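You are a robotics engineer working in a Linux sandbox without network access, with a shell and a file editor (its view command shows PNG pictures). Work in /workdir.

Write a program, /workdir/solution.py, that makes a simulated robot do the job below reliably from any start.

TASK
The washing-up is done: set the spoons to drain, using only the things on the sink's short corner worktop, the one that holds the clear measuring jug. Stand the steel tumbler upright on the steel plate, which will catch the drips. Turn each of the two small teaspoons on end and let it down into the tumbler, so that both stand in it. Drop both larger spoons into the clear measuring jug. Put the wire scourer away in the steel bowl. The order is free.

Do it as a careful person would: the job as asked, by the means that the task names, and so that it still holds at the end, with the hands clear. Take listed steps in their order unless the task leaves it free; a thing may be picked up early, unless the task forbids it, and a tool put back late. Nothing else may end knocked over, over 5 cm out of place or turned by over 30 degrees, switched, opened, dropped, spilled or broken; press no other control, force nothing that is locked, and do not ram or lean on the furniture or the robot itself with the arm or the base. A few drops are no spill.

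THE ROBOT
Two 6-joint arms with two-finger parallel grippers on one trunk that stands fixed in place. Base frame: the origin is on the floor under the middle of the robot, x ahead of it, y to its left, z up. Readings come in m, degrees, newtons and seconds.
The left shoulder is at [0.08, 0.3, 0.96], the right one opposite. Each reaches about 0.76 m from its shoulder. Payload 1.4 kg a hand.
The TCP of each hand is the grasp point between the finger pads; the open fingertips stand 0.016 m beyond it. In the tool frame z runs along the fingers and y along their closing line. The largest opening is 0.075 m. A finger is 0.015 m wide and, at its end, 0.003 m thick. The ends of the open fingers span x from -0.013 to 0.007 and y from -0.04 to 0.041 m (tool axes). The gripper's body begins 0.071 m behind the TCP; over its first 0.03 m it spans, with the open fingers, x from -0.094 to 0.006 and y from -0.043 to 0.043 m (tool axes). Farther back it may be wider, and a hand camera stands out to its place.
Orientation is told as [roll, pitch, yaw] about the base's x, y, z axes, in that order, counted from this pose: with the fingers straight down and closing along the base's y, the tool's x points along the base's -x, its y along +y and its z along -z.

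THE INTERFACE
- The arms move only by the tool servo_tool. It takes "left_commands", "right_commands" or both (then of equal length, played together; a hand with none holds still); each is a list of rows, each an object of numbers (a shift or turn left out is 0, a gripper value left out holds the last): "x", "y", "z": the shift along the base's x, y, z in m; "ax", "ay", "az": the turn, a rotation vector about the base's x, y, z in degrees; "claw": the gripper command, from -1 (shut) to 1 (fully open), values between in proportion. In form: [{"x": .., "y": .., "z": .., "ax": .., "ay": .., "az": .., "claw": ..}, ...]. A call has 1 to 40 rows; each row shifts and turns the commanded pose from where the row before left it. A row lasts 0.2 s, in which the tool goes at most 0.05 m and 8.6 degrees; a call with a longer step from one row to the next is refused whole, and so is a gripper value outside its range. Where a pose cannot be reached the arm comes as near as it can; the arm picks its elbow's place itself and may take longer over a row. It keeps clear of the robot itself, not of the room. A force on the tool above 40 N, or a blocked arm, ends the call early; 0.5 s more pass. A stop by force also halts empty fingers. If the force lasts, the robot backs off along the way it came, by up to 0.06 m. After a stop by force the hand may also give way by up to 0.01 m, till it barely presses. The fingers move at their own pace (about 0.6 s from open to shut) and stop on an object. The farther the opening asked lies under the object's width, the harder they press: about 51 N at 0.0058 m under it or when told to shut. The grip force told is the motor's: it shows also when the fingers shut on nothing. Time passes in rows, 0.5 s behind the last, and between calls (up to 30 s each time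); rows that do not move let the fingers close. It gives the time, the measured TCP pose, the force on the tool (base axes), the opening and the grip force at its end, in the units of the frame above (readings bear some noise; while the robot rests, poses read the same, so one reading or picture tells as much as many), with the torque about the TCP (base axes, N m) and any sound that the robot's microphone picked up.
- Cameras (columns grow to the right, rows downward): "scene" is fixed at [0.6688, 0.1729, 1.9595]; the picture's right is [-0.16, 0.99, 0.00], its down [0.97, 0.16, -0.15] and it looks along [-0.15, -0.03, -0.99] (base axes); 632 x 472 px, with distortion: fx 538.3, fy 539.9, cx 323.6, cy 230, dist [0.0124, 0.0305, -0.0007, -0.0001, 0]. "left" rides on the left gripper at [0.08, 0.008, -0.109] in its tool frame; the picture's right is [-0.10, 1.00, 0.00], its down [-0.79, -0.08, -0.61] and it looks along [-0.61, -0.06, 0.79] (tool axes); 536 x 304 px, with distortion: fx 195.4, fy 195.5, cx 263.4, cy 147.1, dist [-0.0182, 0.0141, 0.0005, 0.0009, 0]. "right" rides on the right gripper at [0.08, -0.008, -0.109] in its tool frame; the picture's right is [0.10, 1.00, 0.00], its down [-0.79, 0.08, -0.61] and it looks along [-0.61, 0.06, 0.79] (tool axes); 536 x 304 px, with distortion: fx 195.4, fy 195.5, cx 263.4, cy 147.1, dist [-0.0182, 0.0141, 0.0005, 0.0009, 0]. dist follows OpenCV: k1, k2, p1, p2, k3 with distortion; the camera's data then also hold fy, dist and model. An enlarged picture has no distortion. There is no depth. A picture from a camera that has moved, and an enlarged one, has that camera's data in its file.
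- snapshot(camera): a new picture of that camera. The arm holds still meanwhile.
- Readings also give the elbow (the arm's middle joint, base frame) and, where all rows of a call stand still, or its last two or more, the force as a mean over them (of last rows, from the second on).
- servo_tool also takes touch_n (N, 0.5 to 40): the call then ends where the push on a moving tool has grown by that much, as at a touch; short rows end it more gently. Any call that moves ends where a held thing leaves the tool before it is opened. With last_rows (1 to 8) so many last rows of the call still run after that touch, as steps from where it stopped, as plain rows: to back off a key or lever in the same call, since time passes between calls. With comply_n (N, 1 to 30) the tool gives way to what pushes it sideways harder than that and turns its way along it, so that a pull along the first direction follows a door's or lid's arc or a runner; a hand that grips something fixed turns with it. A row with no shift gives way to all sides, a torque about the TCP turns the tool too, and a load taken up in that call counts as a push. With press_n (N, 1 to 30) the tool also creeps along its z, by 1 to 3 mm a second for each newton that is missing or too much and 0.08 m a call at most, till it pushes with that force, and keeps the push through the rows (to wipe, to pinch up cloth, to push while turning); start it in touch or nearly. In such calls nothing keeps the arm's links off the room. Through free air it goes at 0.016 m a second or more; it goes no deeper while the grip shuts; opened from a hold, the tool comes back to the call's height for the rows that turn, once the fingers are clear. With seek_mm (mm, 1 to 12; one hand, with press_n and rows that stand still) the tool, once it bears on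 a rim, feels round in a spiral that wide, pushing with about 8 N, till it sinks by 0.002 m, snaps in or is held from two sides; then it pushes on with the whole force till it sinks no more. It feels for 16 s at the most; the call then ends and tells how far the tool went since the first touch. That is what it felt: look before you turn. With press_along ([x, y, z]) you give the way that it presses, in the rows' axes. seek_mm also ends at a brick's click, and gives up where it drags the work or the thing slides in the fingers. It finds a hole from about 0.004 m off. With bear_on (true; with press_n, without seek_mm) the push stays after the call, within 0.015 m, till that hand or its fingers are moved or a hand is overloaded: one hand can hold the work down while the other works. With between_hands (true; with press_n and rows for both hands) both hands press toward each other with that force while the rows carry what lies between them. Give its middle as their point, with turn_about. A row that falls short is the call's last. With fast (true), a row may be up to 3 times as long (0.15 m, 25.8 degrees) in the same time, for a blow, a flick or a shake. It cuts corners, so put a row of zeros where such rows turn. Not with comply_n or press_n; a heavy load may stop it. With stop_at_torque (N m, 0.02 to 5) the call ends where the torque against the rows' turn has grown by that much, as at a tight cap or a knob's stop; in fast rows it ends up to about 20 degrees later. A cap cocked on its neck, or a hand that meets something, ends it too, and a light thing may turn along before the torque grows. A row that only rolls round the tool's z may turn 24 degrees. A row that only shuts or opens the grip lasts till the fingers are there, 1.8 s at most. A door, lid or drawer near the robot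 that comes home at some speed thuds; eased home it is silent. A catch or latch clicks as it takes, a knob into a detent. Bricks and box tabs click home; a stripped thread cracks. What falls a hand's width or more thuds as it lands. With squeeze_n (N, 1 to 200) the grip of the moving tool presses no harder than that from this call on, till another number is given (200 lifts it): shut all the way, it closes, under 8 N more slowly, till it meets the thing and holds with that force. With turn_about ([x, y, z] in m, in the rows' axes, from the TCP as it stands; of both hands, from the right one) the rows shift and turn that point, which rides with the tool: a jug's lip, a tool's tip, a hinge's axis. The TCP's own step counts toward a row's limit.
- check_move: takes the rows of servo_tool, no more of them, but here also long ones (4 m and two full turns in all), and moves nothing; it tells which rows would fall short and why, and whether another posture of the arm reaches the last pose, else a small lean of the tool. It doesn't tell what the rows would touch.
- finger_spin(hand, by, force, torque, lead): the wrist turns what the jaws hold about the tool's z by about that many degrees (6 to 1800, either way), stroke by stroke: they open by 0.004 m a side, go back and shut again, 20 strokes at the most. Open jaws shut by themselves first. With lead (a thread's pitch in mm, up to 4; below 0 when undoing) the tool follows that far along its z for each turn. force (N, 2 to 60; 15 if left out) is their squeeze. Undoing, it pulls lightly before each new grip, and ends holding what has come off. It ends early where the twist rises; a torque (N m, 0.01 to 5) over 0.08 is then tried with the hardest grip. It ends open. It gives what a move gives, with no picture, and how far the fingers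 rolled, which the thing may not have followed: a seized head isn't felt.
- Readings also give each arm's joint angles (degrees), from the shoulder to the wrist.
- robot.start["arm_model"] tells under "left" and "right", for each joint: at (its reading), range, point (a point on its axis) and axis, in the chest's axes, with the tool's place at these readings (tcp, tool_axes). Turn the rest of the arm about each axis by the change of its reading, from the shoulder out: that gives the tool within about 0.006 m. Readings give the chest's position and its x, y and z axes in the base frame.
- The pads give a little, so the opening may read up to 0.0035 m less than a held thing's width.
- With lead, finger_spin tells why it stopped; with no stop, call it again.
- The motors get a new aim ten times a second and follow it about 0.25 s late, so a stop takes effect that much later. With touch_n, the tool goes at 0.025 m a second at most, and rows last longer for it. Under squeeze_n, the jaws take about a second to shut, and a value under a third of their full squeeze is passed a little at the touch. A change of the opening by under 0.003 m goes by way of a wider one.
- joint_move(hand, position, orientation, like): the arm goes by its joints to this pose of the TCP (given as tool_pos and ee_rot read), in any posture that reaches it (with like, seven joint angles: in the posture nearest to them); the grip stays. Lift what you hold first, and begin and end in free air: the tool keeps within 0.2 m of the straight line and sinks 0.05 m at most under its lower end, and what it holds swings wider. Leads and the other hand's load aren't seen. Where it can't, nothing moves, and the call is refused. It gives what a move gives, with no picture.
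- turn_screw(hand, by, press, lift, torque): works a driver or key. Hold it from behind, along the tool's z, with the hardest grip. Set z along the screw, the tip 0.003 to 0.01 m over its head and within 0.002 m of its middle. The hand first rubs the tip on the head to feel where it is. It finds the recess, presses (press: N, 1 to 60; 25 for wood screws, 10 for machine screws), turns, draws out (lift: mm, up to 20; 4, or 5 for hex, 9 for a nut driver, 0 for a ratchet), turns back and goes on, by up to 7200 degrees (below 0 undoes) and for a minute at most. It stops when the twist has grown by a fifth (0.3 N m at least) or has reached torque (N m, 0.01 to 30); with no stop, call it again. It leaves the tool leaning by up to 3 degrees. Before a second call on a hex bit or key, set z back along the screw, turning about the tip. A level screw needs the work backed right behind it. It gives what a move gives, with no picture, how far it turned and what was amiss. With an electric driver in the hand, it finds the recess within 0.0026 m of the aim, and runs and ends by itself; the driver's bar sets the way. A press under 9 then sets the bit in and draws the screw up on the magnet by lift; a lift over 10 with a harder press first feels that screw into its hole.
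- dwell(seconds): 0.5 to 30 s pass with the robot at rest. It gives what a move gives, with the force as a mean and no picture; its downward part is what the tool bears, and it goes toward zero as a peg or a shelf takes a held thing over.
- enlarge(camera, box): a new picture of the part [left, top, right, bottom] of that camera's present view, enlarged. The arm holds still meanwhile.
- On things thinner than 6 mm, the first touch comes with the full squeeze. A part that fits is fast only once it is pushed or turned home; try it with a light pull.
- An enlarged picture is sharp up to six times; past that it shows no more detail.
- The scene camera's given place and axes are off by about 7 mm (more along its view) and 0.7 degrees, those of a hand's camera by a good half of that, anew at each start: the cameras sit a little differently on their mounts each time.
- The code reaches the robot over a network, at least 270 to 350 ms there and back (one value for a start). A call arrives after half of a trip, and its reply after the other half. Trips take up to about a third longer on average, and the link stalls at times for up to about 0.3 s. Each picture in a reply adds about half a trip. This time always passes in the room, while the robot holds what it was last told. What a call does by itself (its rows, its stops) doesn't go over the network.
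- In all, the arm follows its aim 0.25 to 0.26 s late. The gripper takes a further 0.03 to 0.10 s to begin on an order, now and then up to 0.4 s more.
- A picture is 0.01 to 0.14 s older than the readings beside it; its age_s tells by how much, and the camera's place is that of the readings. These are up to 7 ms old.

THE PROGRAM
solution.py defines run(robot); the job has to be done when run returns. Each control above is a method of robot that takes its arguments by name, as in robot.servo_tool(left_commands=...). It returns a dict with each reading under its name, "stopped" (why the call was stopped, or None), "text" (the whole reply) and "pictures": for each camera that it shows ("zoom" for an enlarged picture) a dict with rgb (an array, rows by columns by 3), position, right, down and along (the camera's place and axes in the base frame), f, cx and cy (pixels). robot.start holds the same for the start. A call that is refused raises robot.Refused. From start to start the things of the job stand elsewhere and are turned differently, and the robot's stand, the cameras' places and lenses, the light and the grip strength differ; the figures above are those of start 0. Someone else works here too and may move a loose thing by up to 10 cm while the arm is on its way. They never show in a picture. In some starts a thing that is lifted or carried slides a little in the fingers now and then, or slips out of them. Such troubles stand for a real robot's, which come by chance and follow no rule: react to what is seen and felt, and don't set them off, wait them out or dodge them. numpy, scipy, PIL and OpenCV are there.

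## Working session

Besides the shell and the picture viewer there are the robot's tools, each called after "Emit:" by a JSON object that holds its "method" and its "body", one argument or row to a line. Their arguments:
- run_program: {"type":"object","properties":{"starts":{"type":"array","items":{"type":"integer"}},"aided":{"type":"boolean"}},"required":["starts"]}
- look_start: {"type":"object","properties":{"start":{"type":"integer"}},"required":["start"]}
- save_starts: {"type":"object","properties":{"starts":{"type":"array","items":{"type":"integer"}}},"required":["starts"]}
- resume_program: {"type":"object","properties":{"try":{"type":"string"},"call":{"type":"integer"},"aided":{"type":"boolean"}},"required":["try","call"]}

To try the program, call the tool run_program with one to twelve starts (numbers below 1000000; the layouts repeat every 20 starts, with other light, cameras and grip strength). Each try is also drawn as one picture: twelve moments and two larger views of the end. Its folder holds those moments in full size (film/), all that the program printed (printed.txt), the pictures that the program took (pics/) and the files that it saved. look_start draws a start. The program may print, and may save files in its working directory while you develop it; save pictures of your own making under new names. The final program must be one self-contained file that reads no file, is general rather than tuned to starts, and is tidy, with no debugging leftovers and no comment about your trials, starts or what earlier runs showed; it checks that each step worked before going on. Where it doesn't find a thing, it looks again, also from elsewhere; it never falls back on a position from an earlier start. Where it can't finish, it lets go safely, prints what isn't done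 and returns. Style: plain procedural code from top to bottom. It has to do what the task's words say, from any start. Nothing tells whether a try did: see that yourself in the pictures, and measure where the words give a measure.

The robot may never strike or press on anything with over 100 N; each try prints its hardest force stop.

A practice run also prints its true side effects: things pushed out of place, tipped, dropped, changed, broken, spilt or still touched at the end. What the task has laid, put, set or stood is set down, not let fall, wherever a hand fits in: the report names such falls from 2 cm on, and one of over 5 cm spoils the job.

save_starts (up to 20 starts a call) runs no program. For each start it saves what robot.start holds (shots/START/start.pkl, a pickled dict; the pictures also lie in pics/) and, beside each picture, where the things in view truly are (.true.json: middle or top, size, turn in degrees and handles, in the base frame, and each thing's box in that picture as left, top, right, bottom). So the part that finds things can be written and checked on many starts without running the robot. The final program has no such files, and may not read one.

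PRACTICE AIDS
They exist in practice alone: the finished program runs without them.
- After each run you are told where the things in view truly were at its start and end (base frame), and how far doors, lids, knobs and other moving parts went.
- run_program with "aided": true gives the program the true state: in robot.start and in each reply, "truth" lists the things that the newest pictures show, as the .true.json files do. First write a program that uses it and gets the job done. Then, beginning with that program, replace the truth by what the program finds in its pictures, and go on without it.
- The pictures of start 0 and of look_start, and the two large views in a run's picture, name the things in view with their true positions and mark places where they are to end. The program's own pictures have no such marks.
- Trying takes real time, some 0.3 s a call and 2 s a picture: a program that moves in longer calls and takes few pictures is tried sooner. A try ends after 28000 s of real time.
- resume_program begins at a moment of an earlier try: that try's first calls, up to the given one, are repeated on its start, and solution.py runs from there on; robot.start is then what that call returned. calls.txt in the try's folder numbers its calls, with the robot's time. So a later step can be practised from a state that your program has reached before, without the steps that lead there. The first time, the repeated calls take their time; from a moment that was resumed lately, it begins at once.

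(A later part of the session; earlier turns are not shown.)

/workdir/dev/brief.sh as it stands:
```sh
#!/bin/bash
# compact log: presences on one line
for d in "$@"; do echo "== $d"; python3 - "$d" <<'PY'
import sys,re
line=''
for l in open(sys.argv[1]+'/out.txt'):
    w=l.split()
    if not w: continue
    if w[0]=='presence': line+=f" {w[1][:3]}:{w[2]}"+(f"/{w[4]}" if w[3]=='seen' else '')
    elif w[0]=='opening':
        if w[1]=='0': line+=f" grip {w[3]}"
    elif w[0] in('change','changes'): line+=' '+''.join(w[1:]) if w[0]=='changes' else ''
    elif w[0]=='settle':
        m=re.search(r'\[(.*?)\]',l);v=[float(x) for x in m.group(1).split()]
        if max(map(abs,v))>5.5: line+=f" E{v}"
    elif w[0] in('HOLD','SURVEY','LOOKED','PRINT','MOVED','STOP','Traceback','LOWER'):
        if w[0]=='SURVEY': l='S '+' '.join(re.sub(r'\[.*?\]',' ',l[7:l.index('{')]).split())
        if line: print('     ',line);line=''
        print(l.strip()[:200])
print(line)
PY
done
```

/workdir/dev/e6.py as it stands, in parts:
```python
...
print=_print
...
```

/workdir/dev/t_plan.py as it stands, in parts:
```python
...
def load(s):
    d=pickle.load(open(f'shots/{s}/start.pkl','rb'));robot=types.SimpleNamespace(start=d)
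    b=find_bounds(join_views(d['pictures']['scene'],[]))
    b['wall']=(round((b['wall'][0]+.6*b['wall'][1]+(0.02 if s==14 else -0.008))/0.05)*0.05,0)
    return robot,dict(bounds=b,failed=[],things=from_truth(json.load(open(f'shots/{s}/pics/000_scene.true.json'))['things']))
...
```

Emit:
{"method": "run_program", "body": {
  "starts": [169,149,162,118,167,110,137,168,179,111],
  "aided": true
}}

```text
start 169: the program ran to its end; ended at 555 s after 301 calls; force stops 0; side effects: none; picture: runs/033_start169/film.png
truly, at the start (base frame, m): steel tumbler middle [0.543, 0.43, 0.866], turned -169.0 degrees; steel dinner plate middle [0.773, 0.435, 0.83], turned 134.0 degrees; teaspoon middle [0.5, 0.36, 0.827], turned 0.0 degrees; tumbler top [0.543, 0.43, 0.824], turned -169.0 degrees; teaspoon middle [0.527, 0.295, 0.827], turned -165.0 degrees; spoon middle [0.528, 0.23, 0.829], turned 0.0 degrees; measuring jug middle [0.749, 0.207, 0.892], turned 177.0 degrees; spoon middle [0.484, 0.148, 0.829], turned -12.0 degrees; steel scourer middle [0.431, -0.034, 0.837], turned 152.0 degrees; used steel bowl middle [0.705, 0.007, 0.845], turned 83.0 degrees; sink unit cupboard door middle [0.424, 0.268, 0.47], turned to 0.0 degrees (shut 0.0, open 94.0)
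truly, at the end (base frame, m): steel tumbler middle [0.763, 0.432, 0.87], turned -164.0 degrees; steel dinner plate middle [0.773, 0.435, 0.83], turned 134.0 degrees; teaspoon middle [0.784, 0.438, 0.894], turned 14.0 degrees; tumbler top [0.763, 0.432, 0.828], turned -164.0 degrees; teaspoon middle [0.775, 0.433, 0.892], turned -168.0 degrees; spoon middle [0.766, 0.212, 0.904], turned 22.0 degrees; measuring jug middle [0.75, 0.207, 0.892], turned 178.0 degrees; spoon middle [0.769, 0.205, 0.904], turned -45.0 degrees; steel scourer middle [0.714, 0.0, 0.841], turned 171.0 degrees; used steel bowl middle [0.705, 0.007, 0.845], turned 82.0 degrees
truly, parts that move: sink unit cupboard door turns from 0 (shut) to 94 (open) degrees: 0 at the start, 0 to 0 on the way, 0 at the end
The job is done.

start 149: the program ran to its end; ended at 796 s after 408 calls; force stops 0; side effects: none; picture: runs/033_start149/film.png
truly, at the start (base frame, m): steel tumbler middle [0.543, 0.43, 0.866], turned -169.0 degrees; steel dinner plate middle [0.773, 0.435, 0.83], turned 134.0 degrees; teaspoon middle [0.5, 0.36, 0.827], turned 0.0 degrees; teaspoon middle [0.527, 0.295, 0.827], turned -165.0 degrees; spoon middle [0.528, 0.23, 0.829], turned 0.0 degrees; measuring jug middle [0.749, 0.207, 0.892], turned 177.0 degrees; spoon middle [0.484, 0.148, 0.829], turned -12.0 degrees; steel scourer middle [0.431, -0.034, 0.837], turned 152.0 degrees; used steel bowl middle [0.705, 0.007, 0.845], turned 83.0 degrees; sink unit cupboard door middle [0.424, 0.268, 0.47], turned to 0.0 degrees (shut 0.0, open 94.0)
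truly, at the end (base frame, m): steel tumbler middle [0.763, 0.434, 0.87], turned -173.0 degrees; steel dinner plate middle [0.775, 0.437, 0.83], turned 133.0 degrees; teaspoon middle [0.77, 0.441, 0.89], turned 17.0 degrees; tumbler top [0.763, 0.434, 0.828], turned -173.0 degrees; teaspoon middle [0.78, 0.435, 0.891], turned -173.0 degrees; spoon middle [0.776, 0.219, 0.905], turned -23.0 degrees; measuring jug middle [0.749, 0.207, 0.892], turned 178.0 degrees; spoon middle [0.773, 0.21, 0.902], turned -10.0 degrees; steel scourer middle [0.714, 0.002, 0.841], turned 171.0 degrees; used steel bowl middle [0.705, 0.007, 0.845], turned 82.0 degrees
truly, parts that move: sink unit cupboard door turns from 0 (shut) to 94 (open) degrees: 0 at the start, 0 to 0 on the way, 0 at the end; tap spout turns from 0 (shut) to 60 (open) degrees: 0 at the start, 0 to 0 on the way, 0 at the end
put: the left arm stopped: stopped in row 16 (left hand): the held thing left the tool; the commanded pose is now the measured one
take: the fingers did not close on the spoon as meant
take: the teaspoon no longer shows where it was
The job is done.

start 162: the program ran to its end; ended at 501 s after 272 calls; force stops 0; side effects: none; picture: runs/033_start162/film.png
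truly, at the start (base frame, m): steel tumbler middle [0.431, 0.386, 0.866], turned 33.0 degrees; steel dinner plate middle [0.65, 0.346, 0.83], turned 94.0 degrees; teaspoon middle [0.416, 0.306, 0.827], turned -2.0 degrees; teaspoon middle [0.452, 0.243, 0.827], turned 7.0 degrees; spoon middle [0.478, 0.18, 0.829], turned 0.0 degrees; measuring jug middle [0.79, 0.102, 0.892], turned 86.0 degrees; spoon middle [0.458, 0.017, 0.829], turned -99.0 degrees; steel scourer middle [0.369, -0.032, 0.837], turned 94.0 degrees; used steel bowl middle [0.586, -0.008, 0.845], turned -178.0 degrees; sink unit cupboard door middle [0.374, 0.218, 0.47], turned to 0.0 degrees (shut 0.0, open 94.0)
truly, at the end (base frame, m): steel tumbler middle [0.652, 0.348, 0.87], turned 22.0 degrees; steel dinner plate middle [0.65, 0.346, 0.83], turned 94.0 degrees; teaspoon middle [0.67, 0.347, 0.895], turned 8.0 degrees; tumbler top [0.652, 0.348, 0.828], turned 22.0 degrees; teaspoon middle [0.658, 0.351, 0.891], turned 4.0 degrees; spoon middle [0.78, 0.088, 0.902], turned -169.0 degrees; measuring jug middle [0.79, 0.102, 0.892], turned 86.0 degrees; spoon middle [0.779, 0.108, 0.907], turned 160.0 degrees; steel scourer middle [0.595, -0.012, 0.841], turned 109.0 degrees; used steel bowl middle [0.586, -0.008, 0.845], turned -178.0 degrees
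truly, parts that move: sink unit cupboard door turns from 0 (shut) to 94 (open) degrees: 0 at the start, 0 to 0 on the way, 0 at the end
The job is done.

start 118: the program ran to its end; ended at 773 s after 385 calls; force stops 0; side effects: none; picture: runs/033_start118/film.png
truly, at the start (base frame, m): steel tumbler middle [0.491, 0.43, 0.866], turned -171.0 degrees; steel dinner plate middle [0.721, 0.387, 0.83], turned -145.0 degrees; teaspoon middle [0.462, 0.314, 0.827], turned -159.0 degrees; tumbler top [0.491, 0.43, 0.824], turned -171.0 degrees; teaspoon middle [0.45, 0.23, 0.827], turned 0.0 degrees; spoon middle [0.478, 0.18, 0.829], turned 0.0 degrees; measuring jug middle [0.805, 0.123, 0.892], turned -111.0 degrees; spoon middle [0.42, 0.004, 0.829], turned 1.0 degrees; steel scourer middle [0.445, -0.088, 0.837], turned 56.0 degrees; used steel bowl middle [0.617, -0.05, 0.845], turned -116.0 degrees; sink unit cupboard door middle [0.374, 0.218, 0.47], turned to 0.0 degrees (shut 0.0, open 94.0)
truly, at the end (base frame, m): steel tumbler middle [0.721, 0.389, 0.87], turned 170.0 degrees; steel dinner plate middle [0.721, 0.387, 0.83], turned -145.0 degrees; teaspoon middle [0.735, 0.389, 0.89], turned -168.0 degrees; tumbler top [0.72, 0.389, 0.828], turned 170.0 degrees; teaspoon middle [0.727, 0.395, 0.89], turned 19.0 degrees; spoon middle [0.777, 0.167, 0.915], turned 166.0 degrees; measuring jug middle [0.79, 0.13, 0.892], turned -105.0 degrees; spoon middle [0.786, 0.149, 0.902], turned 177.0 degrees; steel scourer middle [0.625, -0.044, 0.841], turned 53.0 degrees; used steel bowl middle [0.617, -0.05, 0.845], turned -116.0 degrees
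truly, parts that move: sink unit cupboard door turns from 0 (shut) to 94 (open) degrees: 0 at the start, 0 to 0 on the way, 0 at the end; tap spout turns from 0 (shut) to 60 (open) degrees: 0 at the start, 0 to 0 on the way, 0 at the end
take: the scourer no longer shows where it was
withdraw: the left arm stopped: a row fell short
put: the jug has been moved
The job is done.

start 167: the program ran to its end; ended at 554 s after 266 calls; force stops 0; side effects: none; picture: runs/033_start167/film.png
truly, at the start (base frame, m): steel tumbler middle [0.346, 0.47, 0.866], turned 42.0 degrees; steel dinner plate middle [0.626, 0.425, 0.83], turned -2.0 degrees; teaspoon middle [0.346, 0.373, 0.827], turned -4.0 degrees; tumbler top [0.346, 0.47, 0.824], turned 42.0 degrees; teaspoon middle [0.4, 0.28, 0.827], turned 0.0 degrees; spoon middle [0.428, 0.23, 0.829], turned 0.0 degrees; measuring jug middle [0.797, 0.186, 0.892], turned 16.0 degrees; spoon middle [0.352, 0.119, 0.829], turned 36.0 degrees; steel scourer middle [0.397, -0.01, 0.837], turned 5.0 degrees; used steel bowl middle [0.629, 0.0, 0.845], turned -104.0 degrees; tap spout middle [0.747, -0.36, 1.092], turned to 0.0 degrees (shut 0.0, open 60.0); tap lever middle [0.825, -0.42, 0.892], turned to 0.0 degrees (shut 0.0, open 40.0)
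truly, at the end (base frame, m): steel tumbler middle [0.628, 0.427, 0.87], turned 25.0 degrees; steel dinner plate middle [0.626, 0.425, 0.83], turned -2.0 degrees; teaspoon middle [0.645, 0.435, 0.895], turned 9.0 degrees; tumbler top [0.628, 0.427, 0.828], turned 25.0 degrees; teaspoon middle [0.634, 0.43, 0.891], turned 14.0 degrees; spoon middle [0.787, 0.182, 0.904], turned -6.0 degrees; measuring jug middle [0.797, 0.186, 0.892], turned 16.0 degrees; spoon middle [0.754, 0.206, 0.918], turned 102.0 degrees; steel scourer middle [0.638, -0.005, 0.841], turned 17.0 degrees; used steel bowl middle [0.629, 0.0, 0.845], turned -104.0 degrees
truly, parts that move: tap spout turns from 0 (shut) to 60 (open) degrees: 0 at the start, 0 to 0 on the way, 0 at the end; tap lever turns from 0 (shut) to 40 (open) degrees: 0 at the start, 0 to 0 on the way, 0 at the end
take: the spoon no longer shows where it was
The job is done.

start 110: the program ran to its end; ended at 592 s after 318 calls; force stops 0; side effects: none; picture: runs/033_start110/film.png
truly, at the start (base frame, m): steel tumbler middle [0.383, 0.415, 0.866], turned 131.0 degrees; steel dinner plate middle [0.723, 0.389, 0.83], turned 66.0 degrees; teaspoon middle [0.498, 0.314, 0.827], turned 179.0 degrees; tumbler top [0.383, 0.415, 0.824], turned 131.0 degrees; teaspoon middle [0.45, 0.23, 0.827], turned 0.0 degrees; spoon middle [0.453, 0.152, 0.829], turned -7.0 degrees; measuring jug middle [0.773, 0.137, 0.892], turned -94.0 degrees; spoon middle [0.423, 0.039, 0.829], turned -178.0 degrees; steel scourer middle [0.367, -0.081, 0.837], turned 149.0 degrees; used steel bowl middle [0.654, -0.085, 0.845], turned -173.0 degrees; sink unit cupboard door middle [0.374, 0.218, 0.47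], turned to 0.0 degrees (shut 0.0, open 94.0)
truly, at the end (base frame, m): steel tumbler middle [0.717, 0.388, 0.87], turned 117.0 degrees; steel dinner plate middle [0.723, 0.389, 0.83], turned 66.0 degrees; teaspoon middle [0.729, 0.386, 0.892], turned -172.0 degrees; tumbler top [0.717, 0.388, 0.828], turned 117.0 degrees; teaspoon middle [0.737, 0.392, 0.894], turned -5.0 degrees; spoon middle [0.778, 0.15, 0.905], turned -3.0 degrees; measuring jug middle [0.773, 0.137, 0.892], turned -94.0 degrees; spoon middle [0.777, 0.159, 0.908], turned 158.0 degrees; steel scourer middle [0.663, -0.081, 0.841], turned 130.0 degrees; used steel bowl middle [0.654, -0.085, 0.845], turned -173.0 degrees
truly, parts that move: sink unit cupboard door turns from 0 (shut) to 94 (open) degrees: 0 at the start, 0 to 0 on the way, 0 at the end; tap spout turns from 0 (shut) to 60 (open) degrees: 0 at the start, 0 to 0 on the way, 0 at the end; tap lever turns from 0 (shut) to 40 (open) degrees: 0 at the start, 0 to 0 on the way, 0 at the end
The job is done.

start 137: the program ran to its end; ended at 1619 s after 778 calls; force stops 0; side effects: none; picture: runs/033_start137/film.png
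truly, at the start (base frame, m): steel tumbler middle [0.505, 0.391, 0.866], turned -177.0 degrees; steel dinner plate middle [0.784, 0.38, 0.83], turned 151.0 degrees; teaspoon middle [0.4, 0.416, 0.827], turned -118.0 degrees; tumbler top [0.505, 0.391, 0.824], turned -177.0 degrees; teaspoon middle [0.472, 0.248, 0.827], turned -177.0 degrees; spoon middle [0.478, 0.18, 0.829], turned 0.0 degrees; measuring jug middle [0.768, 0.123, 0.892], turned -178.0 degrees; spoon middle [0.416, 0.096, 0.829], turned -169.0 degrees; steel scourer middle [0.491, -0.053, 0.837], turned 117.0 degrees; used steel bowl middle [0.634, -0.062, 0.845], turned -6.0 degrees; sink unit cupboard door middle [0.374, 0.218, 0.47], turned to 0.0 degrees (shut 0.0, open 94.0)
truly, at the end (base frame, m): steel tumbler middle [0.767, 0.378, 0.87], turned 147.0 degrees; steel dinner plate middle [0.784, 0.38, 0.83], turned 151.0 degrees; teaspoon middle [0.783, 0.383, 0.892], turned -177.0 degrees; tumbler top [0.767, 0.378, 0.828], turned 147.0 degrees; teaspoon middle [0.776, 0.383, 0.89], turned -172.0 degrees; spoon middle [0.748, 0.116, 0.905], turned 148.0 degrees; measuring jug middle [0.754, 0.13, 0.892], turned 179.0 degrees; spoon middle [0.782, 0.124, 0.905], turned 152.0 degrees; steel scourer middle [0.642, -0.057, 0.841], turned 110.0 degrees; used steel bowl middle [0.634, -0.062, 0.845], turned -6.0 degrees
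truly, parts that move: sink unit cupboard door turns from 0 (shut) to 94 (open) degrees: 0 at the start, 0 to 0 on the way, 0 at the end; tap spout turns from 0 (shut) to 60 (open) degrees: 0 at the start, 0 to 0 on the way, 0 at the end
put: the left arm stopped: stopped in row 10 (left hand): the held thing left the tool; the commanded pose is now the measured one
put: the left arm stopped: stopped in row 16 (left hand): the held thing left the tool; the commanded pose is now the measured one
put: the load does not go down
put: the load does not go down
put: the load does not go down
put: the load does not go down
take: the fingers did not close on the teaspoon as meant
take: the teaspoon no longer shows where it was
put: the load does not go down
put: the load does not go down
The job is done.

start 168: the program ran to its end; ended at 607 s after 284 calls; force stops 0; side effects: none; picture: runs/033_start168/film.png
truly, at the start (base frame, m): steel tumbler middle [0.363, 0.417, 0.866], turned 83.0 degrees; steel dinner plate middle [0.803, 0.389, 0.83], turned -40.0 degrees; teaspoon middle [0.503, 0.349, 0.827], turned 47.0 degrees; tumbler top [0.363, 0.417, 0.824], turned 83.0 degrees; teaspoon middle [0.45, 0.23, 0.827], turned 0.0 degrees; spoon middle [0.478, 0.18, 0.829], turned 0.0 degrees; measuring jug middle [0.705, 0.14, 0.892], turned 0.0 degrees; spoon middle [0.395, 0.071, 0.829], turned 169.0 degrees; steel scourer middle [0.389, -0.092, 0.837], turned -170.0 degrees; used steel bowl middle [0.709, -0.004, 0.845], turned -175.0 degrees; sink unit cupboard door middle [0.374, 0.218, 0.47], turned to 0.0 degrees (shut 0.0, open 94.0)
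truly, at the end (base frame, m): steel tumbler middle [0.765, 0.381, 0.87], turned 37.0 degrees; steel dinner plate middle [0.803, 0.389, 0.83], turned -40.0 degrees; teaspoon middle [0.783, 0.386, 0.895], turned 0.0 degrees; tumbler top [0.765, 0.381, 0.828], turned 37.0 degrees; teaspoon middle [0.774, 0.376, 0.89], turned -6.0 degrees; spoon middle [0.695, 0.14, 0.904], turned -26.0 degrees; measuring jug middle [0.704, 0.14, 0.892], turned 0.0 degrees; spoon middle [0.689, 0.137, 0.908], turned -178.0 degrees; steel scourer middle [0.718, 0.001, 0.841], turned -173.0 degrees; used steel bowl middle [0.709, -0.004, 0.845], turned -175.0 degrees
truly, parts that move: sink unit cupboard door turns from 0 (shut) to 94 (open) degrees: 0 at the start, 0 to 0 on the way, 0 at the end; tap spout turns from 0 (shut) to 60 (open) degrees: 0 at the start, 0 to 0 on the way, 0 at the end
take: the teaspoon no longer shows where it was
The job is done.

start 179: the program ran to its end; ended at 609 s after 323 calls; force stops 0; side effects: none; picture: runs/033_start179/film.png
truly, at the start (base frame, m): steel tumbler middle [0.502, 0.507, 0.866], turned 87.0 degrees; steel dinner plate middle [0.737, 0.373, 0.83], turned 87.0 degrees; teaspoon middle [0.485, 0.405, 0.827], turned 166.0 degrees; tumbler top [0.502, 0.507, 0.824], turned 87.0 degrees; teaspoon middle [0.435, 0.286, 0.827], turned 6.0 degrees; spoon middle [0.478, 0.23, 0.829], turned 0.0 degrees; measuring jug middle [0.705, 0.19, 0.892], turned 0.0 degrees; spoon middle [0.487, 0.151, 0.829], turned 175.0 degrees; steel scourer middle [0.51, 0.049, 0.837], turned -99.0 degrees; used steel bowl middle [0.718, 0.025, 0.845], turned 61.0 degrees; sink unit cupboard door middle [0.374, 0.268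, 0.47], turned to 0.0 degrees (shut 0.0, open 94.0)
truly, at the end (base frame, m): steel tumbler middle [0.742, 0.374, 0.87], turned 9.0 degrees; steel dinner plate middle [0.737, 0.373, 0.83], turned 87.0 degrees; teaspoon middle [0.752, 0.381, 0.891], turned -174.0 degrees; tumbler top [0.742, 0.374, 0.828], turned 9.0 degrees; teaspoon middle [0.763, 0.377, 0.894], turned 5.0 degrees; spoon middle [0.695, 0.19, 0.904], turned -26.0 degrees; measuring jug middle [0.704, 0.19, 0.892], turned 0.0 degrees; spoon middle [0.69, 0.191, 0.908], turned -167.0 degrees; steel scourer middle [0.729, 0.026, 0.844], turned -81.0 degrees; used steel bowl middle [0.717, 0.027, 0.845], turned 63.0 degrees
truly, parts that move: sink unit cupboard door turns from 0 (shut) to 94 (open) degrees: 0 at the start, 0 to 0 on the way, 0 at the end; tap spout turns from 0 (shut) to 60 (open) degrees: 0 at the start, 0 to 0 on the way, 0 at the end
take: the scourer no longer shows where it was
The job is done.

start 111: the program ran to its end; ended at 551 s after 289 calls; force stops 0; side effects: none; picture: runs/033_start111/film.png
truly, at the start (base frame, m): steel tumbler middle [0.506, 0.458, 0.866], turned -57.0 degrees; steel dinner plate middle [0.735, 0.412, 0.83], turned 20.0 degrees; teaspoon middle [0.45, 0.36, 0.827], turned 0.0 degrees; tumbler top [0.506, 0.458, 0.824], turned -57.0 degrees; teaspoon middle [0.469, 0.297, 0.827], turned 11.0 degrees; spoon middle [0.458, 0.196, 0.829], turned 159.0 degrees; measuring jug middle [0.699, 0.19, 0.892], turned 5.0 degrees; spoon middle [0.4, 0.076, 0.829], turned -179.0 degrees; steel scourer middle [0.477, -0.043, 0.837], turned -47.0 degrees; used steel bowl middle [0.696, 0.0, 0.845], turned -41.0 degrees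; sink unit cupboard door middle [0.374, 0.268, 0.47], turned to 0.0 degrees (shut 0.0, open 94.0)
truly, at the end (base frame, m): steel tumbler middle [0.739, 0.414, 0.87], turned -66.0 degrees; steel dinner plate middle [0.735, 0.412, 0.83], turned 20.0 degrees; teaspoon middle [0.757, 0.418, 0.895], turned 12.0 degrees; tumbler top [0.739, 0.414, 0.828], turned -66.0 degrees; teaspoon middle [0.745, 0.416, 0.891], turned 10.0 degrees; spoon middle [0.709, 0.183, 0.911], turned 169.0 degrees; measuring jug middle [0.699, 0.19, 0.892], turned 5.0 degrees; spoon middle [0.693, 0.19, 0.904], turned -176.0 degrees; steel scourer middle [0.701, -0.006, 0.841], turned -36.0 degrees; used steel bowl middle [0.693, 0.0, 0.845], turned -42.0 degrees
truly, parts that move: sink unit cupboard door turns from 0 (shut) to 94 (open) degrees: 0 at the start, 0 to 0 on the way, 0 at the end; tap spout turns from 0 (shut) to 60 (open) degrees: 0 at the start, 0 to 0 on the way, 0 at the end
The job is done.
```

```bash
cd /workdir && bash dev/brief.sh runs/033_start137 | cut -c1-230 | grep -v "^S \|^ *\[('jug\|^clock\|^left_\|^right_"; bash dev/brief.sh runs/033_start118 | cut -c1-230 | grep -v "^S \|^ *\[('jug\|^clock\|^left_\|^right_"
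```

```text
== runs/033_start137
LOOKED left 6 [-0.2   0.43 -0.38 -1.63 -0.68 -1.32  0.47] 9 9 n37 t75.4
LOOKED right 4 [-0.42 -0.2  -0.45 -0.44  0.64  2.06 -0.07] 9 9 n58 t126.6
HOLD scourer right cost 1.0/3.6 beta 60 end -1 lever 0.027 width 0.0380  n58 t126.6
       sco:0.39 sco:0.38 sco:0.39 sco:0.35 grip 0.0369 bow:0.92
LOWER 9/8 -2/6 -1/5 -2/4 -1/4 err [-2. -1. -1.] gap 10  entry off [ 1.  2. -2.] low -8 tilt 16 n82 t183.1
HOLD tumbler left cost 0.8/1.6 beta 20 end -1 lever 0.074 width 0.0660  n98 t197.1
       tum:0.97 tum:0.97 tum:0.97 tum:0.97 tum:0.97 tum:0.97 tum:0.96 grip 0.0661 pla:0.93
LOWER 1/3 -0/3 3/6 err [1. 2. 3.] gap 5  entry off [ 2. -2. -2.] low -1 tilt 1 n131 t255.1
HOLD spoon left cost 0.9/2.5 beta -20 end -1 lever 0.164 width 0.0389  n147 t269.5
       spo:0.49/46 spo:0.48/46 spo:0.46/46 spo:0.47/46 grip 0.0379
MOVED spoon [455. 191. 829.] tilt 0 from [478. 180. 829.] hand 0.148 n 161 t 308.1
STOP 161 stopped in row 10 (left hand): the held thing left the tool; the commanded pose is now the measured one | clock: 308.1
PRINT put: the left arm stopped: stopped in row 10 (left hand): the held thing left the tool; the commanded pose is now the measured one n162 t309.2
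HOLD spoon left cost 0.6/2.0 beta -10 end -1 lever 0.160 width 0.0389  n176 t319.7
       spo:0.53/48 spo:0.51/48 spo:0.50/47 spo:0.47/47 grip 0.0382 jug:0.86
LOWER -2/-13 -5/-18 3/-15 1/6 0/6 -2/4 0/5 0/6 -2/4 1/5 -2/3 err [-0.  1. -2.] gap 14  entry off [-3. -1.  2.] low 1 tilt 96/83 n206 t389.1
HOLD teaspoon left cost 1.7/2.3 beta -10 end 1 lever 0.101 width 0.0077  n222 t404.0
       tea:0.83/61 tea:0.78/59 tea:0.81/59 tea:0.78/61 grip 0.0069
MOVED teaspoon [624. 272. 827.] tilt 13 from [472. 248. 827.] hand 0.151 n 236 t 456.7
STOP 236 stopped in row 16 (left hand): the held thing left the tool; the commanded pose is now the measured one | clock: 456.7
PRINT put: the left arm stopped: stopped in row 16 (left hand): the held thing left the tool; the commanded pose is now the measured one n237 t457.7
HOLD spoon left cost 1.6/6.4 beta -20 end 1 lever 0.150 width 0.0114  n251 t469.5
       spo:0.76/46 spo:0.75/44 spo:0.59/44 spo:0.71/46 grip 0.0107 jug:0.88
LOWER -4/-20 -1/-18 -1/-19 3/-17 1/6 8/13 1/15 10/25 err [ 6. -4. 71.] gap 97  entry off [-2. -0. -0.] low -1 tilt 90/90 n282 t554.5
PRINT put: the load does not go down n284 t554.5
LOWER -0/3 -1/2 2/4 err [ 2. -1.  2.] gap 6  entry off [-1. -2.  2.] low -5 tilt 1/0 n290 t576.5
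HOLD spoon left cost 1.7/7.4 beta -10 end 1 lever 0.137 width 0.0104  n304 t586.9
       spo:0.77/48 spo:0.77/48 spo:0.75/49 spo:0.75/48 grip 0.0099 jug:0.86
LOWER -8/-20 0/-19 1/-18 1/-17 2/-15 4/10 4/14 9/22 err [ 7. -4. 69.] gap 95  entry off [-3.  0.  1.] low 1 tilt 90/89 n330 t662.4
PRINT put: the load does not go down n332 t662.4
LOWER -0/4 -1/2 0/2 err [-0.  1.  0.] gap 4  entry off [-0. -8.  3.] low -5 tilt 1/0 n338 t684.1
HOLD spoon left cost 2.6/7.2 beta -20 end 1 lever 0.140 width 0.0104  n352 t694.6
       spo:0.76/49 spo:0.76/48 spo:0.74/49 spo:0.67/48 grip 0.0102 jug:0.86
MOVED spoon [759. 128. 904.] tilt 123 from [774. 125. 902.] hand 0.146 n 377 t 763.9
MOVED jug [758. 130. 894.] tilt 3 from [768. 123. 892.] hand 0.156 n 377 t 763.9
LOWER -3/-14 -5/-17 -2/-19 3/-17 4/8 5/13 4/14 9/22 err [ 1. -1. 68.] gap 93  entry off [-4.  0.  1.] low 0 tilt 85/85 n378 t765.5
PRINT put: the load does not go down n380 t765.5
LOWER 1/4 -2/1 -0/1 err [-0.  0. -0.] gap 3  entry off [-0. -4.  3.] low -5 tilt 1/0 n386 t787.7
HOLD spoon left cost 3.6/7.9 beta -20 end 1 lever 0.150 width 0.0114  n400 t799.3
       spo:0.78/46 spo:0.76/44 spo:0.75/45 spo:0.75/46 grip 0.0105 jug:0.86
LOWER -7/-21 -3/-20 -1/-19 3/4 -2/4 6/10 3/12 10/20 err [ 4. -1. 80.] gap 96  entry off [-3. -0.  0.] low -0 tilt 88/87 n427 t874.9
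PRINT put: the load does not go down n429 t874.9
LOWER 1/4 -1/3 -0/2 err [-1. -1. -0.] gap 4  entry off [-0. -0.  3.] low -6 tilt 2/0 n435 t896.7
HOLD teaspoon left cost 1.0/8.4 beta -30 end 1 lever 0.075 width 0.0052 RELAY n449 t907.2
       tea:0.74/80 tea:0.69/80 tea:0.70/80 tea:0.62/80 grip 0.0018
PRINT take: the fingers did not close on the teaspoon as meant n460 t951.5
HOLD teaspoon left cost 1.0/8.5 beta -30 end 1 lever 0.065 width 0.0044 RELAY n474 t965.0
       tea:0.76/80 tea:0.74/78 tea:0.73/80 tea:0.68/80 grip 0.0047
LOWER -1/2 0/3 -1/3 err [-1. -0. -1.] gap 1  n494 t1026.9
HOLD teaspoon left cost 1.7/2.3 beta -10 end 1 lever 0.101 width 0.0077  n508 t1037.2
       tea:0.81/61 tea:0.82/59 tea:0.76/60 tea:0.79/60 grip 0.0068 tum:0.86
LOWER 1/7 -1/6 -1/6 -3/6 -5/4 -2/7 -1/6 err [ 1. -0. -1.] gap 13  entry off [-2.  0.  1.] low -1 tilt 78/78 n534 t1106.4
HOLD teaspoon left cost 1.0/8.8 beta -30 end 1 lever 0.065 width 0.0044 RELAY n550 t1122.0
       tea:0.70/80 tea:0.07/80
PRINT take: the teaspoon no longer shows where it was n555 t1162.9
HOLD spoon left cost 5.0/9.0 beta -10 end 1 lever 0.148 width 0.0114  n568 t1175.5
       spo:0.78/44 spo:0.78/44 spo:0.75/44 spo:0.73/44 grip 0.0105 jug:0.86
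LOWER -9/-21 2/-19 -0/-19 -1/-17 3/7 3/10 3/12 13/22 err [ 9. -1. 84.] gap 100  entry off [-4.  0.  1.] low 0 tilt 89/89 n592 t1246.5
PRINT put: the load does not go down n594 t1246.5
LOWER 1/5 -1/4 0/4 err [ 2. -1.  0.] gap 4  entry off [-3. -2.  2.] low -7 tilt 1/0 n599 t1267.2
HOLD spoon left cost 3.7/8.2 beta -10 end 1 lever 0.137 width 0.0104  n613 t1277.8
       spo:0.81/48 spo:0.78/48 spo:0.78/48 spo:0.76/48 grip 0.01 jug:0.87
LOWER -6/-18 -3/-20 2/-18 0/3 -2/3 -1/4 -1/3 7/11 16/26 err [ 4.  0. 61.] gap 88  entry off [-4.  1.  2.] low 1 tilt 90/90 n640 t1352.9
PRINT put: the load does not go down n642 t1352.9
LOWER 1/2 -0/3 1/4 err [ 3. -0.  1.] gap 6  entry off [-1. -2.  3.] low -4 tilt 1/0 n648 t1375.3
HOLD spoon left cost 1.6/6.3 beta -20 end 1 lever 0.140 width 0.0104  n662 t1386.1
       spo:0.81/48 spo:0.77/48 spo:0.79/48 spo:0.76/48 grip 0.0099 jug:0.87
MOVED spoon [746. 121. 905.] tilt 119 from [759. 128. 904.] hand 0.141 n 685 t 1452.5
LOWER -3/-12 -2/-14 1/-13 -2/5 4/10 2/11 4/15 0/13 -4/6 10/16 err [ 2. -2. 36.] gap 62  entry off [-3.  1.  2.] low 1 tilt 89/88 n688 t1456.6
HOLD teaspoon left cost 2.4/10.2 beta -30 end 1 lever 0.075 width 0.0052 RELAY n704 t1471.6
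       tea:0.71/80 tea:0.19/80 tea:0.13/80 tea:0.16/80 grip 0.005
LOWER -0/4 0/4 -1/3 err [ 0.  0. -1.] gap 2  n721 t1518.4
HOLD teaspoon left cost 1.7/2.3 beta -10 end 1 lever 0.101 width 0.0077  n735 t1528.7
       tea:0.63/61 tea:0.56/57 tea:0.48/59 tea:0.41/59 grip 0.007 tum:0.86
MOVED tumbler [761. 377. 870.] tilt 0 from [755. 375. 881.] hand 0.081 n 760 t 1594.5
LOWER 2/7 0/8 -1/7 -1/7 -1/8 -0/7 -1/7 1/8 5/13 17/31 err [ 3.  1. 19.] gap 33  entry off [-4.  2.  2.] low -1 tilt 78/77 n762 t1598.2
PRINT The job is done. n778 t1613.4

== runs/033_start118
LOOKED left 6 [ 0.9   0.25 -0.71 -5.58 -0.37 -0.57  0.45] 9 9 n33 t76.1
LOOKED right 4 [-0.13  0.92  0.62  2.1   1.61  2.2   0.18] 9 9 n51 t125.6
HOLD scourer right cost 1.0/2.8 beta 40 end -1 lever 0.026 width 0.0380  n51 t125.6
       sco:0.04
PRINT take: the scourer no longer shows where it was n54 t145.4
HOLD scourer right cost 2.0/3.9 beta 70 end -1 lever 0.027 width 0.0380  n64 t156.1
       sco:0.30 sco:0.34 sco:0.32 sco:0.40 grip 0.0363 bow:0.91
LOWER 7/8 -2/5 -0/4 -0/4 0/5 err [2. 1. 0.] gap 11  entry off [-0.  2. -0.] low -12 tilt 21 n86 t207.6
HOLD tumbler left cost 0.1/0.1 beta 25 end -1 lever 0.073 width 0.0660  n99 t220.7
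       tum:0.97 tum:0.97 tum:0.97 tum:0.97 tum:0.97 tum:0.97 tum:0.95 grip 0.0654 pla:0.93
LOWER -2/3 0/3 4/8 err [1. 1. 4.] gap 6  entry off [-3.  1. -3.] low -4 tilt 1 n131 t276.7
HOLD teaspoon left cost 0.7/2.9 beta -10 end 1 lever 0.092 width 0.0068  n144 t290.7
       tea:0.82/69 tea:0.78/65 tea:0.80/67 tea:0.79/67 grip 0.0061 tum:0.73
LOWER 0/8 1/9 1/9 -2/7 1/8 -1/7 1/8 err [ 1. -0.  1.] gap 21  entry off [-4. -3.  0.] low -2 tilt 72/72 n167 t344.8
HOLD spoon left cost 1.4/5.3 beta -20 end -1 lever 0.164 width 0.0389  n180 t359.4
       spo:0.44/46 spo:0.46/48 spo:0.45/48 spo:0.43/46 grip 0.0366 jug:0.80
LOWER 17/5 -5/1 3/4 1/5 2/7 -3/5 -2/3 2/5 -1/4 4/4 -6/-2 err [ 0. -0. -6.] gap 10  entry off [-13.   1.   1.] low -1 tilt 101/79 n213 t439.2
STOP 218 left hand out of reach, approached as far as the arm can row 1 (row 1: the arm can't take that pose from this posture; short by 0.0 m and 3.0 degrees)
PRINT withdraw: the left arm stopped: a row fell short n219 t448.1
HOLD teaspoon left cost 5.6/6.0 beta -10 end -1 lever 0.119 width 0.0288  n229 t458.5
       tea:0.65/56 tea:0.65/54 tea:0.61/56 tea:0.55/56 grip 0.0269 tum:0.77
LOWER 2/8 -2/6 1/6 1/8 -1/7 -1/7 0/7 0/7 0/7 0/8 err [ 0. -0.  0.] gap 14  entry off [-3. -3.  1.] low -1 tilt 78/78 n255 t520.0
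HOLD spoon left cost 0.1/9.2 beta -10 end -1 lever 0.081 width 0.0081 RELAY n268 t534.5
       spo:0.62/64 spo:0.41/63 spo:0.51/57 spo:0.58/55 grip 0.0073
LOWER -1/4 -0/4 -2/5 err [-1.  1. -2.] gap 3  n285 t576.0
HOLD spoon left cost 0.9/14.0 beta -20 end -1 lever 0.165 width 0.0389  n296 t586.4
       spo:0.48/48 spo:0.46/47 spo:0.48/46 spo:0.46/46 grip 0.0367 jug:0.80
MOVED spoon [793. 140. 906.] tilt 118 from [773. 146. 926.] hand 0.138 n 320 t 647.1
MOVED jug [790. 130. 892.] tilt 0 from [805. 123. 892.] hand 0.122 n 322 t 650.2
MOVED spoon [778. 146. 905.] tilt 117 from [793. 140. 906.] hand 0.107 n 322 t 650.2
LOWER 5/-6 -3/4 4/-2 1/3 0/4 -0/3 0/4 2/6 9/15 0/15 err [-1.  0.  0.] gap 55  entry off [-17.   5.  -2.] low -4 tilt 101/79 n322 t650.2
       jug:0.23
PRINT put: the jug has been moved n324 t650.2
LOWER -4/3 -2/1 2/6 err [-1. -0.  2.] gap 7  entry off [17. -2.  0.] low -10 tilt 3/1 n330 t675.5
HOLD spoon left cost 1.6/5.8 beta -10 end -1 lever 0.160 width 0.0389  n341 t686.1
       spo:0.52/48 spo:0.46/46 spo:0.46/48 spo:0.49/48 grip 0.0381 jug:0.81
LOWER 11/-0 -3/4 -2/3 -1/4 -1/5 -1/3 0/4 1/5 -3/3 -4/3 -2/3 0/-3 0/-3 err [-0. -0.  0.] gap 16  entry off [-7.  3.  1.] low -2 tilt 101/78 n372 t754.5
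PRINT The job is done. n385 t769.1
```

```bash
cd /workdir && grep "^SURVEY" runs/033_start137/out.txt | sed 's/.*{.spoon.: [0-9], .teaspoon.: [0-9]}//' | tr '\n' ';'; echo; python3 - <<'EOF'
import pickle,numpy as np
L=pickle.load(open('runs/033_start137/log.pkl','rb'))
for n in (206,208,210,212,221,272,281,282,329,330,377,378,426,427,591,592,639,640,687,688,703):
    for m in range(n,0,-1):
        if L[m][2].get('truth'): break
    print(n,m,[(u['name'].split()[-1][:3],np.round(np.array(u['centre'])*1e3).astype(int).tolist(),u['yaw'],u['tilt']) for u in L[m][2]['truth'] if u['name'].split()[-1] in('spoon','jug') and 'centre' in u and u['centre'][0]>0.65])
EOF
sed -n '/^def find_lean/,/^def [a-z_]*(/p;/^def standing_spoon/,/^def /p' src/30_view.py; ls runs/033_start137/film
```

```text
 {} n12 t6.8; {} n37 t75.4; {} n58 t126.6; {} n98 t197.1; {} n147 t269.5; {} n176 t319.7; {'spoon': 164} n222 t404.0; {'spoon': 164} n251 t469.5; {'spoon': 164} n304 t586.9; {'spoon': 164} n352 t694.6; {'spoon': 164} n400 t799.3; {'spoon': 164} n449 t907.2; {'spoon': 164} n474 t965.0; {'spoon': 164} n508 t1037.2; {'spoon': 164, 'teaspoon': 12} n550 t1122.0; {'spoon': 164, 'teaspoon': 12} n568 t1175.5; {'spoon': 164, 'teaspoon': 12} n613 t1277.8; {'spoon': 164, 'teaspoon': 12} n662 t1386.1; {'spoon': 164, 'teaspoon': 12} n704 t1471.6; {'spoon': 164, 'teaspoon': 12} n735 t1528.7; {'spoon': 164, 'teaspoon': 8} n778 t1613.4;
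206 206 [('spo', [759, 136, 931], 151.0, 96), ('jug', [768, 123, 892], -178.0, 0)]
208 208 [('spo', [759, 136, 931], 151.0, 96), ('jug', [768, 123, 892], -178.0, 0)]
210 210 [('spo', [774, 125, 902], 148.0, 121), ('jug', [768, 122, 892], -178.0, 0)]
212 212 [('spo', [774, 125, 902], 148.0, 121), ('jug', [768, 122, 892], -178.0, 0)]
221 221 [('spo', [774, 125, 902], 148.0, 121), ('jug', [768, 122, 892], -178.0, 0)]
272 272 [('spo', [774, 125, 902], 148.0, 121), ('jug', [768, 122, 892], -178.0, 0), ('spo', [772, 125, 1115], 99.0, 90)]
281 281 [('spo', [768, 126, 903], 150.0, 124), ('jug', [764, 124, 894], -179.0, 3), ('spo', [756, 127, 1011], -11.0, 92)]
282 282 [('spo', [770, 126, 902], 148.0, 122), ('jug', [766, 124, 893], -179.0, 1), ('spo', [756, 127, 1012], -11.0, 93)]
329 329 [('spo', [767, 130, 902], 149.0, 122), ('jug', [762, 128, 893], -178.0, 0), ('spo', [753, 129, 1010], -21.0, 92)]
330 330 [('spo', [767, 130, 902], 149.0, 121), ('jug', [762, 128, 892], -178.0, 0), ('spo', [753, 128, 1010], -22.0, 92)]
377 377 [('spo', [759, 128, 904], 152.0, 123), ('jug', [758, 130, 894], -177.0, 3), ('spo', [763, 130, 1007], 166.0, 83)]
378 378 [('spo', [759, 128, 903], 150.0, 120), ('jug', [758, 130, 892], -179.0, 0), ('spo', [763, 131, 1007], 167.0, 83)]
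426 426 [('spo', [758, 127, 903], 150.0, 122), ('jug', [756, 130, 893], -179.0, 1), ('spo', [754, 135, 1012], 162.0, 87)]
427 427 [('spo', [757, 126, 902], 147.0, 121), ('jug', [755, 129, 892], 178.0, 0), ('spo', [754, 135, 1012], 163.0, 88)]
591 591 [('spo', [756, 124, 902], 149.0, 120), ('jug', [755, 129, 893], 178.0, 0), ('spo', [744, 136, 1015], -14.0, 92)]
592 592 [('spo', [756, 124, 902], 149.0, 120), ('jug', [755, 129, 892], 178.0, 0), ('spo', [744, 136, 1015], -17.0, 92)]
639 639 [('spo', [754, 125, 903], 149.0, 121), ('jug', [753, 130, 893], 178.0, 1), ('spo', [749, 138, 1003], -15.0, 93)]
640 640 [('spo', [755, 125, 902], 148.0, 120), ('jug', [754, 130, 892], 178.0, 0), ('spo', [749, 138, 1003], -15.0, 93)]
687 687 [('spo', [745, 120, 906], 146.0, 119), ('jug', [750, 131, 894], 179.0, 3), ('spo', [740, 147, 981], -5.0, 91)]
688 688 [('spo', [748, 116, 905], 149.0, 115), ('jug', [754, 130, 892], 179.0, 0), ('spo', [739, 147, 978], -14.0, 91)]
703 703 [('spo', [748, 116, 905], 148.0, 115), ('jug', [754, 130, 892], 179.0, 0), ('spo', [782, 124, 905], 152.0, 62)]
def standing_spoon(kind, vessel, lean, first_share):
    """Points up a spoon that leans in this direction, from the edge of a vessel's floor over the opposite rim."""
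    foot, rim, height, floor = SHAPES[vessel["kind"]]
    low, high = vector(-0.85 * foot, 0, floor), vector(0.92 * rim, 0, height)
    points = low + LENGTHS[kind] * np.arange(first_share, 1.01, 0.04)[:, None] * unit(high - low)
    return vessel["at"] + points @ back(about(2, lean))


def find_lean(view, earlier, kind, vessel):
def find_lean(view, earlier, kind, vessel):
    """The direction in which a spoon leans that has come into a vessel since an earlier view."""
    leans = np.arange(0, 360, 4) * DEG
    upper_ends = flatten(view, standing_spoon(kind, vessel, leans, 0.84))
    return leans[np.argmax(look_up(blur(norm(view["edges"] - earlier["edges"]), 2), upper_ends).mean(1))]
00_0s.png
01_147s.png
02_228s.png
03_435s.png
04_587s.png
05_800s.png
06_965s.png
07_1176s.png
08_1278s.png
09_1439s.png
10_1529s.png
11_1619s.png
```

```bash
cd /workdir && cat > solution.py <<'EOF'
import numpy as np
from scipy.spatial.transform import Rotation
def run(robot):
    r=robot.start
    def show(tag):
        s=robot.snapshot(camera='scene')
        print(tag,[(u['name'].split()[-1][:3],np.round(np.array(u['centre'])*1e3).astype(int).tolist(),u['yaw'],u['tilt']) for u in s['truth'] if u['name'].split()[-1] in('spoon','jug') and 'centre' in u])
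    show('before')
    R=Rotation.from_euler('xyz',r['left_ee_rot'],degrees=True).as_matrix()@np.diag([-1,1,-1.])
    robot.servo_tool(left_commands=[{'claw':2*0.031/0.075-1},{},{}]);show('open')
    d=-0.06*R[:,2]+[0,0,0.01]
    robot.servo_tool(left_commands=[dict(zip('xyz',d/8))]*8);robot.dwell(seconds=1);show('after')
EOF
```

```text
(no output)
```

Emit:
{"method": "resume_program", "body": {
  "try": "033_start137",
  "call": 282,
  "aided": true
}}

```text
start 137: the program ran to its end; ended at 556 s after 6 calls; force stops 0; side effects: none; picture: runs/034_start137/film.png
truly, at the start (base frame, m): steel tumbler middle [0.505, 0.391, 0.866], turned -177.0 degrees; steel dinner plate middle [0.784, 0.38, 0.83], turned 151.0 degrees; teaspoon middle [0.4, 0.416, 0.827], turned -118.0 degrees; tumbler top [0.505, 0.391, 0.824], turned -177.0 degrees; teaspoon middle [0.472, 0.248, 0.827], turned -177.0 degrees; spoon middle [0.478, 0.18, 0.829], turned 0.0 degrees; measuring jug middle [0.768, 0.123, 0.892], turned -178.0 degrees; spoon middle [0.416, 0.096, 0.829], turned -169.0 degrees; steel scourer middle [0.491, -0.053, 0.837], turned 117.0 degrees; used steel bowl middle [0.634, -0.062, 0.845], turned -6.0 degrees; sink unit cupboard door middle [0.374, 0.218, 0.47], turned to 0.0 degrees (shut 0.0, open 94.0)
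truly, at the end (base frame, m): steel tumbler middle [0.757, 0.376, 0.87], turned 148.0 degrees; steel dinner plate middle [0.784, 0.38, 0.83], turned 151.0 degrees; teaspoon middle [0.4, 0.416, 0.827], turned -118.0 degrees; tumbler top [0.757, 0.376, 0.828], turned 148.0 degrees; teaspoon middle [0.625, 0.302, 0.828], turned 168.0 degrees; spoon middle [0.767, 0.124, 0.905], turned 44.0 degrees; measuring jug middle [0.749, 0.124, 0.892], turned 172.0 degrees; spoon middle [0.765, 0.112, 0.904], turned 143.0 degrees; steel scourer middle [0.643, -0.056, 0.841], turned 113.0 degrees; used steel bowl middle [0.634, -0.062, 0.845], turned -6.0 degrees
truly, parts that move: sink unit cupboard door turns from 0 (shut) to 94 (open) degrees: 0 at the start, 0 to 0 on the way, 0 at the end; tap spout turns from 0 (shut) to 60 (open) degrees: 0 at the start, 0 to 0 on the way, 0 at the end
before [('spo', [763, 128, 905], 50.0, 55), ('jug', [749, 124, 892], 172.0, 0), ('spo', [755, 130, 993], 168.0, 89)]
open [('spo', [767, 124, 905], 44.0, 56), ('jug', [749, 124, 892], 172.0, 0), ('spo', [765, 112, 904], 143.0, 60)]
after [('spo', [767, 124, 905], 44.0, 56), ('jug', [749, 124, 892], 172.0, 0), ('spo', [765, 112, 904], 143.0, 60)]
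```

Emit:
{"method": "resume_program", "body": {
  "try": "033_start137",
  "call": 330,
  "aided": true
}}

```text
start 137: the program ran to its end; ended at 664 s after 6 calls; force stops 0; side effects: none; picture: runs/035_start137/film.png
truly, at the start (base frame, m): steel tumbler middle [0.505, 0.391, 0.866], turned -177.0 degrees; steel dinner plate middle [0.784, 0.38, 0.83], turned 151.0 degrees; teaspoon middle [0.4, 0.416, 0.827], turned -118.0 degrees; tumbler top [0.505, 0.391, 0.824], turned -177.0 degrees; teaspoon middle [0.472, 0.248, 0.827], turned -177.0 degrees; spoon middle [0.478, 0.18, 0.829], turned 0.0 degrees; measuring jug middle [0.768, 0.123, 0.892], turned -178.0 degrees; spoon middle [0.416, 0.096, 0.829], turned -169.0 degrees; steel scourer middle [0.491, -0.053, 0.837], turned 117.0 degrees; used steel bowl middle [0.634, -0.062, 0.845], turned -6.0 degrees; sink unit cupboard door middle [0.374, 0.218, 0.47], turned to 0.0 degrees (shut 0.0, open 94.0)
truly, at the end (base frame, m): steel tumbler middle [0.757, 0.376, 0.87], turned 148.0 degrees; steel dinner plate middle [0.784, 0.38, 0.83], turned 151.0 degrees; teaspoon middle [0.4, 0.416, 0.827], turned -118.0 degrees; tumbler top [0.757, 0.376, 0.828], turned 148.0 degrees; teaspoon middle [0.625, 0.302, 0.828], turned 168.0 degrees; spoon middle [0.763, 0.128, 0.905], turned 50.0 degrees; measuring jug middle [0.749, 0.124, 0.892], turned 172.0 degrees; spoon middle [0.41, 0.099, 0.829], turned -168.0 degrees; steel scourer middle [0.643, -0.056, 0.841], turned 113.0 degrees; used steel bowl middle [0.634, -0.062, 0.845], turned -6.0 degrees
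truly, parts that move: sink unit cupboard door turns from 0 (shut) to 94 (open) degrees: 0 at the start, 0 to 0 on the way, 0 at the end
before [('spo', [763, 128, 905], 50.0, 56), ('jug', [749, 124, 892], 172.0, 0), ('spo', [410, 99, 829], -168.0, 0)]
open [('spo', [763, 128, 905], 50.0, 56), ('jug', [749, 124, 892], 172.0, 0), ('spo', [410, 99, 829], -168.0, 0)]
after [('spo', [763, 128, 905], 50.0, 56), ('jug', [749, 124, 892], 172.0, 0), ('spo', [410, 99, 829], -168.0, 0)]
```

Emit:
{"method": "resume_program", "body": {
  "try": "033_start137",
  "call": 378,
  "aided": true
}}

```text
start 137: the program ran to its end; ended at 768 s after 6 calls; force stops 0; side effects: none; picture: runs/036_start137/film.png
truly, at the start (base frame, m): steel tumbler middle [0.505, 0.391, 0.866], turned -177.0 degrees; steel dinner plate middle [0.784, 0.38, 0.83], turned 151.0 degrees; teaspoon middle [0.4, 0.416, 0.827], turned -118.0 degrees; tumbler top [0.505, 0.391, 0.824], turned -177.0 degrees; teaspoon middle [0.472, 0.248, 0.827], turned -177.0 degrees; spoon middle [0.478, 0.18, 0.829], turned 0.0 degrees; measuring jug middle [0.768, 0.123, 0.892], turned -178.0 degrees; spoon middle [0.416, 0.096, 0.829], turned -169.0 degrees; steel scourer middle [0.491, -0.053, 0.837], turned 117.0 degrees; used steel bowl middle [0.634, -0.062, 0.845], turned -6.0 degrees; sink unit cupboard door middle [0.374, 0.218, 0.47], turned to 0.0 degrees (shut 0.0, open 94.0)
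truly, at the end (base frame, m): steel tumbler middle [0.757, 0.376, 0.87], turned 148.0 degrees; steel dinner plate middle [0.784, 0.38, 0.83], turned 151.0 degrees; teaspoon middle [0.4, 0.416, 0.827], turned -118.0 degrees; tumbler top [0.757, 0.376, 0.828], turned 148.0 degrees; teaspoon middle [0.625, 0.302, 0.828], turned 168.0 degrees; spoon middle [0.767, 0.124, 0.905], turned 44.0 degrees; measuring jug middle [0.749, 0.124, 0.892], turned 172.0 degrees; spoon middle [0.765, 0.11, 0.904], turned 142.0 degrees; steel scourer middle [0.643, -0.056, 0.841], turned 113.0 degrees; used steel bowl middle [0.634, -0.062, 0.845], turned -6.0 degrees
truly, parts that move: sink unit cupboard door turns from 0 (shut) to 94 (open) degrees: 0 at the start, 0 to 0 on the way, 0 at the end
before [('spo', [763, 128, 905], 50.0, 56), ('jug', [749, 124, 892], 172.0, 0), ('spo', [760, 132, 982], 170.0, 81)]
open [('spo', [767, 124, 905], 44.0, 57), ('jug', [749, 124, 892], 172.0, 0), ('spo', [765, 110, 904], 142.0, 59)]
after [('spo', [767, 124, 905], 44.0, 57), ('jug', [749, 124, 892], 172.0, 0), ('spo', [765, 110, 904], 142.0, 59)]
```

Emit:
{"method": "resume_program", "body": {
  "try": "033_start137",
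  "call": 592,
  "aided": true
}}

```text
start 137: the program ran to its end; ended at 1247 s after 6 calls; force stops 0; side effects: none; picture: runs/037_start137/film.png
truly, at the start (base frame, m): steel tumbler middle [0.505, 0.391, 0.866], turned -177.0 degrees; steel dinner plate middle [0.784, 0.38, 0.83], turned 151.0 degrees; teaspoon middle [0.4, 0.416, 0.827], turned -118.0 degrees; tumbler top [0.505, 0.391, 0.824], turned -177.0 degrees; teaspoon middle [0.472, 0.248, 0.827], turned -177.0 degrees; spoon middle [0.478, 0.18, 0.829], turned 0.0 degrees; measuring jug middle [0.768, 0.123, 0.892], turned -178.0 degrees; spoon middle [0.416, 0.096, 0.829], turned -169.0 degrees; steel scourer middle [0.491, -0.053, 0.837], turned 117.0 degrees; used steel bowl middle [0.634, -0.062, 0.845], turned -6.0 degrees; sink unit cupboard door middle [0.374, 0.218, 0.47], turned to 0.0 degrees (shut 0.0, open 94.0)
truly, at the end (base frame, m): steel tumbler middle [0.757, 0.376, 0.87], turned 148.0 degrees; steel dinner plate middle [0.784, 0.38, 0.83], turned 151.0 degrees; teaspoon middle [0.773, 0.381, 0.891], turned -174.0 degrees; tumbler top [0.757, 0.376, 0.828], turned 148.0 degrees; teaspoon middle [0.625, 0.302, 0.828], turned 168.0 degrees; spoon middle [0.767, 0.125, 0.905], turned 45.0 degrees; measuring jug middle [0.749, 0.124, 0.892], turned 172.0 degrees; spoon middle [0.766, 0.111, 0.904], turned 146.0 degrees; steel scourer middle [0.643, -0.056, 0.841], turned 113.0 degrees; used steel bowl middle [0.634, -0.062, 0.845], turned -6.0 degrees
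truly, parts that move: sink unit cupboard door turns from 0 (shut) to 94 (open) degrees: 0 at the start, 0 to 0 on the way, 0 at the end
before [('spo', [763, 128, 905], 50.0, 56), ('jug', [749, 124, 892], 172.0, 0), ('spo', [743, 137, 995], -54.0, 90)]
open [('spo', [767, 125, 905], 45.0, 57), ('jug', [749, 124, 892], 172.0, 0), ('spo', [766, 111, 904], 146.0, 59)]
after [('spo', [767, 125, 905], 45.0, 57), ('jug', [749, 124, 892], 172.0, 0), ('spo', [766, 111, 904], 146.0, 59)]
```

```bash
cd /workdir && cp /tmp/final_025.py solution.py
```

```text
(no output)
```

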